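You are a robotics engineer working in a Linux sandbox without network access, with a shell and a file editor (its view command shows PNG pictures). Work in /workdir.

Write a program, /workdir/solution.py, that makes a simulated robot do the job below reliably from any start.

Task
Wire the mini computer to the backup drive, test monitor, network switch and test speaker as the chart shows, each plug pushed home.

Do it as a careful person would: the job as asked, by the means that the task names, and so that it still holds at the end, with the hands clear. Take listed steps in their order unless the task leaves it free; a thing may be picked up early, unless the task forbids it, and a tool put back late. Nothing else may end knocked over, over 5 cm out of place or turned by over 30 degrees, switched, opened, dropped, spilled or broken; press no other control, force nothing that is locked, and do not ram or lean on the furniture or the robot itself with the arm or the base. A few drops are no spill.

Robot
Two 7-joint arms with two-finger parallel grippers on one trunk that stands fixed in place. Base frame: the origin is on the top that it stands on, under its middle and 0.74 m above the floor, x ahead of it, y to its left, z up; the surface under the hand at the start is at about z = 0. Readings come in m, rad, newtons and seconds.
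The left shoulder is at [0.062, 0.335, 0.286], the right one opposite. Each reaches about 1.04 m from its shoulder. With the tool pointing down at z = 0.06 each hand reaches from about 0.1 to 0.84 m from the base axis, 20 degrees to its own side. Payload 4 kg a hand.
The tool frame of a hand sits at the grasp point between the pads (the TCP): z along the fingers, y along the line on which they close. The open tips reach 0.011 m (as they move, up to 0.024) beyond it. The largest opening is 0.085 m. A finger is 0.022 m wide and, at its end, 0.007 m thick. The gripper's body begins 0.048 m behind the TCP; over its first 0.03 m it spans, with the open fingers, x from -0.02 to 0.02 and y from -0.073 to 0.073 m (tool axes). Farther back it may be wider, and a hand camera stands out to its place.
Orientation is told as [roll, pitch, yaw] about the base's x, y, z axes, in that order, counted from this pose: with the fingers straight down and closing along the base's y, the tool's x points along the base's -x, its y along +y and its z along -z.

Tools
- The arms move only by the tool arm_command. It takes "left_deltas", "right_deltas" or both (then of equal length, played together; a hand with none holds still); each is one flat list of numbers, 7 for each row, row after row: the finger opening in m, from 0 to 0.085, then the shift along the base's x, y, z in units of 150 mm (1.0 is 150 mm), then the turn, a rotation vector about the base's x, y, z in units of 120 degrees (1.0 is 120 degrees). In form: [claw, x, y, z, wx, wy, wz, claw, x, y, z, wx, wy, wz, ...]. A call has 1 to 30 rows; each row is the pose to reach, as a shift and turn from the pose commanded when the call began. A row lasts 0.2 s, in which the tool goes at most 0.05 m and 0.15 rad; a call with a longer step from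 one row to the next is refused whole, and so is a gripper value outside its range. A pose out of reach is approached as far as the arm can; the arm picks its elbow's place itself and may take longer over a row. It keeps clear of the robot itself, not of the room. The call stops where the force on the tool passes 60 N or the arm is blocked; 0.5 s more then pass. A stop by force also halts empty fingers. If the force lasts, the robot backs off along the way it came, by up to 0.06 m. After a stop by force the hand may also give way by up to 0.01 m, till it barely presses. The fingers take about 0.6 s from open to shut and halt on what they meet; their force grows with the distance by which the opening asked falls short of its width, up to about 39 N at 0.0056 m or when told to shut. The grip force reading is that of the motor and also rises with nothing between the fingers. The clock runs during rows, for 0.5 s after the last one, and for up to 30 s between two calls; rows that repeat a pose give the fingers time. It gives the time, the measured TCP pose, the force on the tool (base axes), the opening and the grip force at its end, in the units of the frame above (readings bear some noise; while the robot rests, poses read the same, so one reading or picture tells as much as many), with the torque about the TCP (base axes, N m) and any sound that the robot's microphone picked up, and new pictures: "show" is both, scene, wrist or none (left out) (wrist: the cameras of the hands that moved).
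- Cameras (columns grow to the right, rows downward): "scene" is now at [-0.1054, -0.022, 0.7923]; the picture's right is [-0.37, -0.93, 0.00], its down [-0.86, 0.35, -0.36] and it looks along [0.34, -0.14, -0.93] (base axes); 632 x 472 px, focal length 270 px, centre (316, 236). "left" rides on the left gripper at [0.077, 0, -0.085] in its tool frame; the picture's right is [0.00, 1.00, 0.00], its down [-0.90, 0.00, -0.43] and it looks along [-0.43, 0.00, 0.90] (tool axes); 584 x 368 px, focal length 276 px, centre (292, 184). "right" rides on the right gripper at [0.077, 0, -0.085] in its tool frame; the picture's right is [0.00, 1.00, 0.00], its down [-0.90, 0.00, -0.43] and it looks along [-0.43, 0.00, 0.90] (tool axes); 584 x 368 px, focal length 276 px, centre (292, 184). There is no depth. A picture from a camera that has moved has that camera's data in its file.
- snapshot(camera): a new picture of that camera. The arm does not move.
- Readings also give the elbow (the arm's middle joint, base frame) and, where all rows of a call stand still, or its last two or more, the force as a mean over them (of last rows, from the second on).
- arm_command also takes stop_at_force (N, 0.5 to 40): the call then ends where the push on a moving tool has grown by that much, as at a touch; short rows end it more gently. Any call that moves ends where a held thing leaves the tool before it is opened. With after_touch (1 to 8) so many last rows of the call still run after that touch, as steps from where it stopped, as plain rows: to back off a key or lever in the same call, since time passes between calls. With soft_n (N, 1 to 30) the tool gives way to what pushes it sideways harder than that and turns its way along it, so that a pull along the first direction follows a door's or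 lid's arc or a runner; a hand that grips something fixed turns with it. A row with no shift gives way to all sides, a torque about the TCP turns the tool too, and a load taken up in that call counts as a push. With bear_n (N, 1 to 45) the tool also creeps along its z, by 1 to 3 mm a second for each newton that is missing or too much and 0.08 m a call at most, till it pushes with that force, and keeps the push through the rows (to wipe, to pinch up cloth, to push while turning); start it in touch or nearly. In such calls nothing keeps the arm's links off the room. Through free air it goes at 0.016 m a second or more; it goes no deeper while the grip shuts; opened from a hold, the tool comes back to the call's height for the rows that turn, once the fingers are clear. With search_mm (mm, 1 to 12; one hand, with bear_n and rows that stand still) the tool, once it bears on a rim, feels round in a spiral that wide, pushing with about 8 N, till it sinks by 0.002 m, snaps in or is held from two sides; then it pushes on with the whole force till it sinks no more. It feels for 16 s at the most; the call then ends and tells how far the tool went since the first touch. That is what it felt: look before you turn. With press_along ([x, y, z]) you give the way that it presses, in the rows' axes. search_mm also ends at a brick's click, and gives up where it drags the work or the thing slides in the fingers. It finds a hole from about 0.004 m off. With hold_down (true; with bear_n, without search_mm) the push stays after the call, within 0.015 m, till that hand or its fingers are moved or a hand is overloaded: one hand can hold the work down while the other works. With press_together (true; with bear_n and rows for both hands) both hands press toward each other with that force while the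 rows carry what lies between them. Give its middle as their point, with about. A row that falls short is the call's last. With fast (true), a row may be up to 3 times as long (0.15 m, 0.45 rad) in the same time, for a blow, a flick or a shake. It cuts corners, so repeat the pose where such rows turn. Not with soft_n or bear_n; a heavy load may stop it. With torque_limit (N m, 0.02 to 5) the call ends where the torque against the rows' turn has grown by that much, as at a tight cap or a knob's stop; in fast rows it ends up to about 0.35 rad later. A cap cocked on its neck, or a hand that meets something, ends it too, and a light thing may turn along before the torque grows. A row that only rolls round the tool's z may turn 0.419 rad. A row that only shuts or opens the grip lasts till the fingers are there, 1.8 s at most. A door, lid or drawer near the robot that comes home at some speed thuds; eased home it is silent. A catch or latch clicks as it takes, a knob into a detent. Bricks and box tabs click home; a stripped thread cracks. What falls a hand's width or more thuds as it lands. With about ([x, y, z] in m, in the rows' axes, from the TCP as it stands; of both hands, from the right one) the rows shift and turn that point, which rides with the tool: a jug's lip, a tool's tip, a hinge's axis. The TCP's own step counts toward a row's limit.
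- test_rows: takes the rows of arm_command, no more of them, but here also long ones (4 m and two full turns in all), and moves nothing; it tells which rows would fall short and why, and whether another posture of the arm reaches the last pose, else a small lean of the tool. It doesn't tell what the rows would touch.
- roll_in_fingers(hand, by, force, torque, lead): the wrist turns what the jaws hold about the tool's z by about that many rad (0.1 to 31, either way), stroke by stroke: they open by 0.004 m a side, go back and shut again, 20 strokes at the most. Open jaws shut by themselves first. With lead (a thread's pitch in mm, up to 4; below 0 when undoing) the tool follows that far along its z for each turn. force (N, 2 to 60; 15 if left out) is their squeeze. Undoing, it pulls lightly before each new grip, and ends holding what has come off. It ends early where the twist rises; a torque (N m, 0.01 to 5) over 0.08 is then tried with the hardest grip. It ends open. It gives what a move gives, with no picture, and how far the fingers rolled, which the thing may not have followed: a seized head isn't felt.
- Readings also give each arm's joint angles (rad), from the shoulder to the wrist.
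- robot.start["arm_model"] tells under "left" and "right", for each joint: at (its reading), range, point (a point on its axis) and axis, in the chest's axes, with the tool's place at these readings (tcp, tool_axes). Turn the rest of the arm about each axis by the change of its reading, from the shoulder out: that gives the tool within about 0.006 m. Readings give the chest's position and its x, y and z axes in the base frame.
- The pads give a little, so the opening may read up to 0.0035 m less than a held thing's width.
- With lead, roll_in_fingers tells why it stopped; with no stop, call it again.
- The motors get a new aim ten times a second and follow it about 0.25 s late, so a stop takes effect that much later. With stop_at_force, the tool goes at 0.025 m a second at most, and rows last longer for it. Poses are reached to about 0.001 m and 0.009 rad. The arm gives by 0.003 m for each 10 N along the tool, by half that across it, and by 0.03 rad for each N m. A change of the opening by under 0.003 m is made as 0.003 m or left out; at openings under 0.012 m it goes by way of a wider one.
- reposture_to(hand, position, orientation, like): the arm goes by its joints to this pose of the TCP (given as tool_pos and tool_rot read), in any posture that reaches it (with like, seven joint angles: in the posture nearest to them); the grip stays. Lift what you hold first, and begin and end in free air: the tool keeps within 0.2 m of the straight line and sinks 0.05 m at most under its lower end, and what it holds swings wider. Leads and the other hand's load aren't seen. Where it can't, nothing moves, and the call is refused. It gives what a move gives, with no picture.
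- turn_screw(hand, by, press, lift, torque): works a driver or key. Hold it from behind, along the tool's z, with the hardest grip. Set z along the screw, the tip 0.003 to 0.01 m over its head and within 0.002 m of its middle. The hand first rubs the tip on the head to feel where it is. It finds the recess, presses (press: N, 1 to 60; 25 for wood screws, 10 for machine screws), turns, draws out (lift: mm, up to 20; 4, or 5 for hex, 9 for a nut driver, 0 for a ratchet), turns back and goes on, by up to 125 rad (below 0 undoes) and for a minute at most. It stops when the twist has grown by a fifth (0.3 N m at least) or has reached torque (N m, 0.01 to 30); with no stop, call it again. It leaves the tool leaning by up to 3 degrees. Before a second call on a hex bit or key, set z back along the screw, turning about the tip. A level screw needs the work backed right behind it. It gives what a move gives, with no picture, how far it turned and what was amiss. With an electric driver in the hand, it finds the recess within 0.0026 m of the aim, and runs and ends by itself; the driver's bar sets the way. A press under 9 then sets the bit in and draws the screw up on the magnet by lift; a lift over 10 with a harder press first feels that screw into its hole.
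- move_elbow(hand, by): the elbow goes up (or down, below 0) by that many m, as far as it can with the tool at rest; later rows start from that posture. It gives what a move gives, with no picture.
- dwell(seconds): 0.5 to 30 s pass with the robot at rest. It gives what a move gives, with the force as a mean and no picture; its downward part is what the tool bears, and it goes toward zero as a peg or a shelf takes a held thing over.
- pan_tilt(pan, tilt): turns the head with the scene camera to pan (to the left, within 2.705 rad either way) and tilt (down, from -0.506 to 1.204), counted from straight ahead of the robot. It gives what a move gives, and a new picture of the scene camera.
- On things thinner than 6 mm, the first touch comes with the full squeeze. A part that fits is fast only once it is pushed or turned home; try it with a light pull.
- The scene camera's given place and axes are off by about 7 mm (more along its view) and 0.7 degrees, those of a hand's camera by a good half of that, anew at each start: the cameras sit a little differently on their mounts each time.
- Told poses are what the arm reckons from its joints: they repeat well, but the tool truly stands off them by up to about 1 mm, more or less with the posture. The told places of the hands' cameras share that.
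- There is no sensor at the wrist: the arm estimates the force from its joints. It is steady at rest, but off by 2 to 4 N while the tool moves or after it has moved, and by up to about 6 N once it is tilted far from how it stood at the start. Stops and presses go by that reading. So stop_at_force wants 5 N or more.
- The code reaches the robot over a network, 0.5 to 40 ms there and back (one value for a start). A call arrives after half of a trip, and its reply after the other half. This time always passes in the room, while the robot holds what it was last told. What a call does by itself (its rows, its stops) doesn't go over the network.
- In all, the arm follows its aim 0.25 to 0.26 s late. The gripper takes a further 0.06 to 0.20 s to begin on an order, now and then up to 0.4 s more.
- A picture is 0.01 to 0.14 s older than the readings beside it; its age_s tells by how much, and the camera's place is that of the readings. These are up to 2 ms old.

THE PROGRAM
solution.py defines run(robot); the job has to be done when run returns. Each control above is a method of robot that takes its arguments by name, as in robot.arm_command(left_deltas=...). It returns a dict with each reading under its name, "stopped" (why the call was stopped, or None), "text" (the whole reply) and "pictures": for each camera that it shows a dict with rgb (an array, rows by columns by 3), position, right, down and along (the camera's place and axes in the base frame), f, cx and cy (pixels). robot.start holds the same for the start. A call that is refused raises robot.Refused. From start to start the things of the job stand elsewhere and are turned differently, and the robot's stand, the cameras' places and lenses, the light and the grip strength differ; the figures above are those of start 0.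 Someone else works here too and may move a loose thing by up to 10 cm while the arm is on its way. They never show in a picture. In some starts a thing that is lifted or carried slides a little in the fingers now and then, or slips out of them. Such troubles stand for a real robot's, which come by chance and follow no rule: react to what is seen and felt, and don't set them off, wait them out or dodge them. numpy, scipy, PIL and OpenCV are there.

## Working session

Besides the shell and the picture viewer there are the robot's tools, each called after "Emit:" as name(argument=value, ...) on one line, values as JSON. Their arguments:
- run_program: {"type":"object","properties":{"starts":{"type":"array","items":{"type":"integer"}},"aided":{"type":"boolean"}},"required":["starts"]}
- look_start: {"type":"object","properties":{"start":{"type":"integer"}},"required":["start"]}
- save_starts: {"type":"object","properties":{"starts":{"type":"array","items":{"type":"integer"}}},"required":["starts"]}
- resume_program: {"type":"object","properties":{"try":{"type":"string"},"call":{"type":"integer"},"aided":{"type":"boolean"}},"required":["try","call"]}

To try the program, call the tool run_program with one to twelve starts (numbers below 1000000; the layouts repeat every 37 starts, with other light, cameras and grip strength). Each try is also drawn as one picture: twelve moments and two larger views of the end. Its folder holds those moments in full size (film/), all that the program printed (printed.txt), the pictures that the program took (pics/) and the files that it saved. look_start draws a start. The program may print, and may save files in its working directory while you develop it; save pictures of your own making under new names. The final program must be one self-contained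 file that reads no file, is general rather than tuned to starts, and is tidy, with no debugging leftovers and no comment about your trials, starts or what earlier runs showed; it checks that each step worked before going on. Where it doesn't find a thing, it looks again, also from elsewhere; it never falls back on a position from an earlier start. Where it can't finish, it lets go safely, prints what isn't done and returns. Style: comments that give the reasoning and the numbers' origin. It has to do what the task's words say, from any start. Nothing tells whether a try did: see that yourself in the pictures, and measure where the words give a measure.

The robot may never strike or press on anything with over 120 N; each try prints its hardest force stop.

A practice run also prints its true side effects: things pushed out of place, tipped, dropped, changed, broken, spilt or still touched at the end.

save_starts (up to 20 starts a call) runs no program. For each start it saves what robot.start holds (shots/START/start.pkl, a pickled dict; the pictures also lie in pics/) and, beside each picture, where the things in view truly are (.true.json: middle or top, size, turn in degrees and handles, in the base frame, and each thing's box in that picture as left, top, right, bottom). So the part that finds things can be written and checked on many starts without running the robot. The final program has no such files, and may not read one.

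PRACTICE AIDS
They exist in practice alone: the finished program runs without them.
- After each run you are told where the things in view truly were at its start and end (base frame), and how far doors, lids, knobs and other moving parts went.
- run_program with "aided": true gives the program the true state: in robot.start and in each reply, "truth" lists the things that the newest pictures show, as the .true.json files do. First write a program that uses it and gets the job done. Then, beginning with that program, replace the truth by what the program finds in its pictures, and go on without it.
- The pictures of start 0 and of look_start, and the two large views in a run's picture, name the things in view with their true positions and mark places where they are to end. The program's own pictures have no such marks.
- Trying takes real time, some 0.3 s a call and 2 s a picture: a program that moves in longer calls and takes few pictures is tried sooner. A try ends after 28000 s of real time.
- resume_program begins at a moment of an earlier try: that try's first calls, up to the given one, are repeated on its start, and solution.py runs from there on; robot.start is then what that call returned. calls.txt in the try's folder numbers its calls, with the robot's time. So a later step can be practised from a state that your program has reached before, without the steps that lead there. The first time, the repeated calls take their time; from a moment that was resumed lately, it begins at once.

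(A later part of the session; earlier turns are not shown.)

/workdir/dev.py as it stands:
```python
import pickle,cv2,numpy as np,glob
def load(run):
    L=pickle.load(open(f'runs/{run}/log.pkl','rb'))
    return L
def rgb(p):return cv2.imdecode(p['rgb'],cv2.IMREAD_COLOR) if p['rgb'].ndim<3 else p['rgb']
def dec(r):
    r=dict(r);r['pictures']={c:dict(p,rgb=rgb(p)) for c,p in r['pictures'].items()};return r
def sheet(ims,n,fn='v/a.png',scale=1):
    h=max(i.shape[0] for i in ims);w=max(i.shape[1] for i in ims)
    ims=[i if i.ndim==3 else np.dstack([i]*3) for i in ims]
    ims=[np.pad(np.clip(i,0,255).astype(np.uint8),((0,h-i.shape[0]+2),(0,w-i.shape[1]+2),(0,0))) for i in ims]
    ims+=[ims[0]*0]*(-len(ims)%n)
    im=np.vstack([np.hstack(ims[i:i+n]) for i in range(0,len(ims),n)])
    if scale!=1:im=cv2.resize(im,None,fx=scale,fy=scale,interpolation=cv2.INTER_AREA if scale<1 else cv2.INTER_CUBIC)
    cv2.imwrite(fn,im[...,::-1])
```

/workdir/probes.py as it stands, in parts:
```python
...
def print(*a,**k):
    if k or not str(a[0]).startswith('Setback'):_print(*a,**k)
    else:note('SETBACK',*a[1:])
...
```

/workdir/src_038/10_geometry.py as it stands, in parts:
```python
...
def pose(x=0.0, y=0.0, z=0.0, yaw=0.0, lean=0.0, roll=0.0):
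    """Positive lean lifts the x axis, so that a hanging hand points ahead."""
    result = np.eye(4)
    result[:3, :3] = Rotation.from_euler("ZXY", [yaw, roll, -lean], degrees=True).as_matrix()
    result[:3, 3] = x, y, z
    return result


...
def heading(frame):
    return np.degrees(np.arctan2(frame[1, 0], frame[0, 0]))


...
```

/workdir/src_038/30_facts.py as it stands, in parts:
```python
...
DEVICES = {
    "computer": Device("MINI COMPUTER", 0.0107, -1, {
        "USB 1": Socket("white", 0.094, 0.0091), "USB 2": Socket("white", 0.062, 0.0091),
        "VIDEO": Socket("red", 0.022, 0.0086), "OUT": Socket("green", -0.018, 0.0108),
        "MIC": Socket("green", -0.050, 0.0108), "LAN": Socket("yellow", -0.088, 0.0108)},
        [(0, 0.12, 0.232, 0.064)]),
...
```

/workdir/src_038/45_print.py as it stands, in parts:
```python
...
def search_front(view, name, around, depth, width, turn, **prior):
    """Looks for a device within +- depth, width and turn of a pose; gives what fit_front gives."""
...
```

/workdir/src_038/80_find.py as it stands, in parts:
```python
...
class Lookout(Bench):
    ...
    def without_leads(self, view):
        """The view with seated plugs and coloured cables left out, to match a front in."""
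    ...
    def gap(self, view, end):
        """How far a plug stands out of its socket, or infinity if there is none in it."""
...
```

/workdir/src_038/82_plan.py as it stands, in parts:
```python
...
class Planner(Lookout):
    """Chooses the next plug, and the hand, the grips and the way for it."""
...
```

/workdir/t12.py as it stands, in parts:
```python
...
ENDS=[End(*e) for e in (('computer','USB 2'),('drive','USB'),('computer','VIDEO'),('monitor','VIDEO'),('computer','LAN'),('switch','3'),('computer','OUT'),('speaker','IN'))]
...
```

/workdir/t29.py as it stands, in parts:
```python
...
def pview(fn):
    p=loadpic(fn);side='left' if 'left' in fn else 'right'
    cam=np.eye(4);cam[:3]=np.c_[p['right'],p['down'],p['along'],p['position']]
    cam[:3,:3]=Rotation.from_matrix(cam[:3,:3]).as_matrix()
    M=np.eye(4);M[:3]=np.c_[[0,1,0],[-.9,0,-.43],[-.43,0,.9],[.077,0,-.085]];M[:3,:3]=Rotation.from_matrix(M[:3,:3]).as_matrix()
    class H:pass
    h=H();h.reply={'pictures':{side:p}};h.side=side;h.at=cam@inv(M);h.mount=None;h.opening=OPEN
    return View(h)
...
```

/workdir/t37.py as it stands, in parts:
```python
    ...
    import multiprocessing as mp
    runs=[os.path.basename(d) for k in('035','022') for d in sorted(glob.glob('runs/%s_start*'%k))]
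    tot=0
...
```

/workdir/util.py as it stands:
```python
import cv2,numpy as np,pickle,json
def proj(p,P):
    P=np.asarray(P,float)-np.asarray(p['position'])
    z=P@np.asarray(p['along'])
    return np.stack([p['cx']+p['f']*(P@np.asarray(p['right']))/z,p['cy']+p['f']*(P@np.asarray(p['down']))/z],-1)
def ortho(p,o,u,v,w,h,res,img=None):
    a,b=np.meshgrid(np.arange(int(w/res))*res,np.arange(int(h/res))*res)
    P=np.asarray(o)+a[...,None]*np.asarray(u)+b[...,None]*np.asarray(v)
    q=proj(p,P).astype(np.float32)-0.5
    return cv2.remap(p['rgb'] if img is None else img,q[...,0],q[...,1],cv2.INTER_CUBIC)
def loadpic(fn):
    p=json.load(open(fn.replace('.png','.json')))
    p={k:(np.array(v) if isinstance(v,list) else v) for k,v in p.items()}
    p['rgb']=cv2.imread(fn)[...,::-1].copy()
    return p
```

View /workdir/runs/038_start1880/film.png

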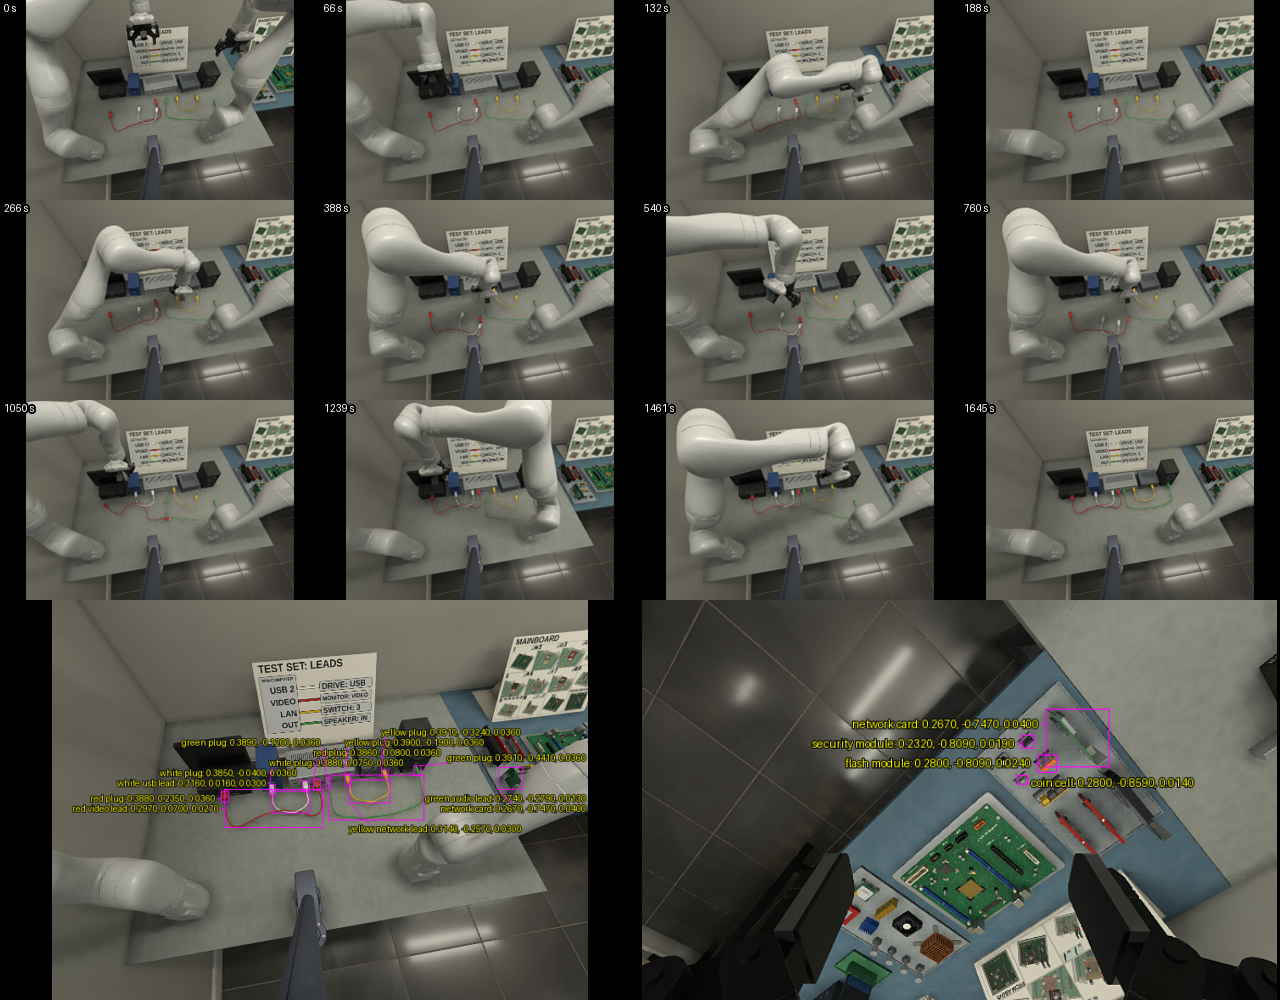

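```bash
cd /workdir && cat t29.py | head -40; ls runs/038_start1880/pics/*.png | tail -6; python3 - <<'E'
import cv2,glob,numpy as np
p=sorted(glob.glob('runs/038_start1880/pics/*.png'))[-5]
im=cv2.imread(p); print(p,im.shape)
im=cv2.rotate(im,cv2.ROTATE_180)
cv2.imwrite('/tmp/a.png',cv2.resize(im[80:290,110:480],None,fx=3.6,fy=3.6,interpolation=cv2.INTER_CUBIC))
E
```

```text
from off import *
from util import loadpic
from t12 import ENDS
import sys
def pview(fn):
    p=loadpic(fn);side='left' if 'left' in fn else 'right'
    cam=np.eye(4);cam[:3]=np.c_[p['right'],p['down'],p['along'],p['position']]
    cam[:3,:3]=Rotation.from_matrix(cam[:3,:3]).as_matrix()
    M=np.eye(4);M[:3]=np.c_[[0,1,0],[-.9,0,-.43],[-.43,0,.9],[.077,0,-.085]];M[:3,:3]=Rotation.from_matrix(M[:3,:3]).as_matrix()
    class H:pass
    h=H();h.reply={'pictures':{side:p}};h.side=side;h.at=cam@inv(M);h.mount=None;h.opening=OPEN
    return View(h)
def state23():
    class R:start=pickle.load(open('shots/0/start.pkl','rb'))
    b=Planner(R);b.ends=ENDS;P='runs/025_start23/pics/'
    for d,f in zip(DEVICES,('670_left','674_left','679_right','684_left','688_left')):
        v=b.without_leads(pview(P+f+'.png'));c=v.camera@pose(z=.22)
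        fr,m,s=search_front(v,d,pose(*c[:2,3]),.03,.05,3);b.devices[d]=fr
    b.seated=set(ENDS[:7]);b.home=set(ENDS[:7])
    return b,P
if __name__=='__main__':
    b,P=state23();print({d:ps(f) for d,f in b.devices.items()})
    for f in '443 466 488 532 554 576 619 641'.split():
        v=pview(P+f+'_left.png');b.look_at=lambda *a:v;b.loose['green']=[]
        b.scan(pose(*(v.camera@pose(z=.27))[:2,3]));e=ENDS[7];p=b.plug_for(e)
        legs=b.plan(e,p)
        so=[((r/20)**2,b.socket(e)@pose(roll=r)) for r in (0,-15,15,-30,30,40)]
        w=[b.best_leg(e,h,p,so,b.around('green',p))[0] for h in b.hands]
        print(f,ps(p),'direct',np.round(w,1),legs[0].grip.hand.side,[(tuple(l.grip)[2:],ps(l.target)) for l in legs],flush=True)
runs/038_start1880/pics/676_right.png
runs/038_start1880/pics/696_right.png
runs/038_start1880/pics/700_right.png
runs/038_start1880/pics/704_right.png
runs/038_start1880/pics/710_left.png
runs/038_start1880/pics/714_left.png
runs/038_start1880/pics/696_right.png (368, 584, 3)
```

View /tmp/a.png

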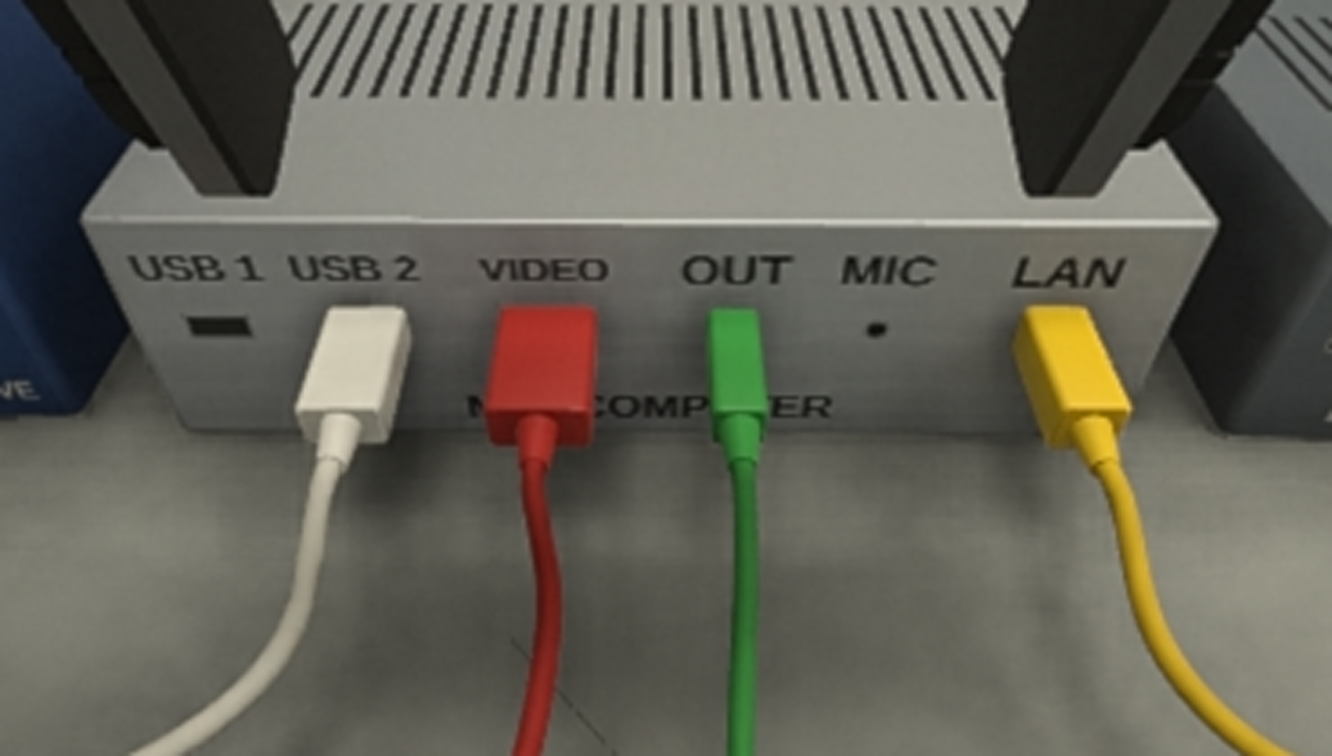

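```bash
cd /workdir && cat off.py | head -20; cat > t39.py <<'E'
from t29 import *
import glob
class R:start=pickle.load(open('shots/0/start.pkl','rb'))
for r in sorted(glob.glob('runs/%s_start*'%sys.argv[1])):
    b=Planner(R);b.ends=ENDS;out=[]
    for d,f in zip(DEVICES,sorted(glob.glob(r+'/pics/*.png'))[-5:]):
        v=pview(f);c=v.camera@pose(z=.22)
        b.seated=set()
        fr,m,s=search_front(b.without_leads(v),d,pose(*c[:2,3]),.03,.05,6);b.devices[d]=fr
        out.append('%s yaw %.1f m%.2f gaps %s'%(d[:4],heading(fr),m,[round(float(b.gap(v,e))*1000,1) for e in ENDS if e.device==d]))
    print(r[-4:],' | '.join(out),flush=True)
E
python3 t39.py 038
cat > /tmp/final2.py <<'E'
import glob,cv2,numpy as np,sys
runs=sorted(glob.glob('runs/%s_start*'%sys.argv[1]))
rows=[]
for r in runs:
    last=sorted(glob.glob(r+'/film/*.png'))[-1]
    sc=cv2.imread(last); h,w=sc.shape[:2]
    sc=cv2.resize(sc[0:int(h*.55),int(w*.2):int(w*.8)],(340,230),interpolation=cv2.INTER_CUBIC)
    cv2.putText(sc,r[-4:],(4,18),0,0.6,(0,255,255),2)
    p=sorted(glob.glob(r+'/pics/*.png'))[-5:]
    ims=[]
    for k,f in enumerate(p):
        im=cv2.rotate(cv2.imread(f),cv2.ROTATE_180);H,W=im.shape[:2]
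        half=170 if k==0 else 105
        ims.append(im[H//2-90:H//2+140,W//2-half:W//2+half])
    rows.append(np.hstack([sc]+ims))
for i in range((len(rows)+5)//6):
    cv2.imwrite(f'/tmp/final{i}.png',np.vstack(rows[6*i:6*i+6]))
E
python3 /tmp/final2.py 038
```

```text
import glob,os
for f in sorted(glob.glob('/workdir/src/[1-8]*.py')):exec(compile(open(f).read(),f,'exec'))
from dev import *
np.set_printoptions(precision=3,suppress=True,linewidth=200)
class FH(Hand):
    def __init__(s,rep,side=None,mount=None):
        rep=dec(rep);s.side=side or list(rep['pictures'])[0];s._read(rep);s.mount=mount
def ps(T):
    e=Rotation.from_matrix(T[:3,:3]).as_euler('ZXY',degrees=True)
    return '(%.1f %.1f %.1f | y%.1f l%.1f r%.1f)'%(*(T[:3,3]*1000),e[0],-e[2],e[1])
def views(run):
    "list of (n,tag,View,reply) with calibrated mounts"
    L=[(n,r,FH(r)) for n,name,kw,r in load(run)[1:] if r['pictures']];M={}
    for side in('left','right'):
        V=[View(h) for n,r,h in L if h.side==side and (r.get('tag') in('cal','plugs','chart') if run<'008' else r.get('tag')=='cal')]
        M[side]=fit_mount(V) if V else None
        if V and M[side] is None:print('no mount',run,side)
    for n,r,h in L:h.mount=M[h.side]
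    return [(n,r.get('tag'),View(h),r) for n,r,h in L]
def old(run):
1852 comp yaw -0.5 m0.30 gaps [1.0, 0.5, 0.0, 0.0] | driv yaw -0.8 m0.44 gaps [0.0] | moni yaw 0.1 m0.85 gaps [0.3] | swit yaw 0.0 m0.56 gaps [0.5] | spea yaw -0.3 m0.80 gaps [-0.7]
1854 comp yaw 0.6 m0.51 gaps [-0.2, 0.3, -1.0, -0.5] | driv yaw 0.8 m0.49 gaps [-1.0] | moni yaw 0.3 m0.82 gaps [0.0] | swit yaw -0.2 m0.71 gaps [-0.2] | spea yaw 0.2 m0.73 gaps [-0.7]
1855 comp yaw -0.1 m0.21 gaps [1.2, 0.5, inf, inf] | driv yaw 0.1 m0.35 gaps [-0.2] | moni yaw 0.3 m0.61 gaps [0.3] | swit yaw -0.1 m0.48 gaps [0.5] | spea yaw -0.7 m0.69 gaps [-0.7]
1858 comp yaw 0.1 m0.53 gaps [0.2, 0.0, 0.3, -0.2] | driv yaw 0.2 m0.52 gaps [-0.5] | moni yaw 1.4 m0.34 gaps [0.8] | swit yaw 0.1 m0.79 gaps [0.3] | spea yaw -0.0 m0.85 gaps [-0.7]
1861 comp yaw -0.7 m0.64 gaps [-0.5, -0.5, -0.8, -0.8] | driv yaw -0.8 m0.50 gaps [-0.8] | moni yaw 1.6 m0.41 gaps [1.1] | swit yaw -0.9 m0.85 gaps [0.0] | spea yaw 0.5 m0.58 gaps [-0.7]
1864 comp yaw -0.4 m0.47 gaps [-0.5, -0.2, -1.5, -0.2] | driv yaw -1.0 m0.49 gaps [-0.5] | moni yaw 0.2 m0.69 gaps [0.3] | swit yaw -0.5 m0.70 gaps [0.3] | spea yaw -0.1 m0.78 gaps [0.0]
1867 comp yaw 0.4 m0.55 gaps [-0.2, -0.2, -0.2, -0.8] | driv yaw 0.2 m0.47 gaps [-0.5] | moni yaw 0.0 m0.57 gaps [0.0] | swit yaw -0.3 m0.54 gaps [-0.2] | spea yaw 0.2 m0.74 gaps [-0.7]
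1869 comp yaw -0.1 m0.57 gaps [-0.5, -0.5, -0.8, -0.2] | driv yaw -0.2 m0.50 gaps [-0.5] | moni yaw -0.0 m0.84 gaps [-0.2] | swit yaw 0.1 m0.63 gaps [0.8] | spea yaw -0.2 m0.82 gaps [-0.7]
1873 comp yaw 0.3 m0.60 gaps [0.0, -0.2, -0.2, -0.5] | driv yaw 0.7 m0.52 gaps [-0.5] | moni yaw 0.3 m0.75 gaps [0.0] | swit yaw 0.8 m0.58 gaps [-0.5] | spea yaw 0.2 m0.55 gaps [0.0]
1877 comp yaw -0.4 m0.28 gaps [0.2, 0.0, -0.2, -0.2] | driv yaw -0.1 m0.42 gaps [-1.0] | moni yaw 0.1 m0.76 gaps [0.0] | swit yaw -0.2 m0.52 gaps [0.3] | spea yaw -0.4 m0.75 gaps [-0.7]
1880 comp yaw 0.6 m0.50 gaps [-0.2, -0.5, -0.8, -0.5] | driv yaw 0.1 m0.52 gaps [-0.5] | moni yaw 0.2 m0.73 gaps [-0.5] | swit yaw 0.1 m0.77 gaps [-0.2] | spea yaw -0.0 m0.85 gaps [-0.7]
1886 comp yaw 0.4 m0.67 gaps [-0.2, -0.2, -0.2, -0.2] | driv yaw 0.3 m0.54 gaps [0.0] | moni yaw 0.3 m0.73 gaps [0.5] | swit yaw -0.7 m0.36 gaps [-0.2] | spea yaw -0.4 m0.33 gaps [0.0]
```

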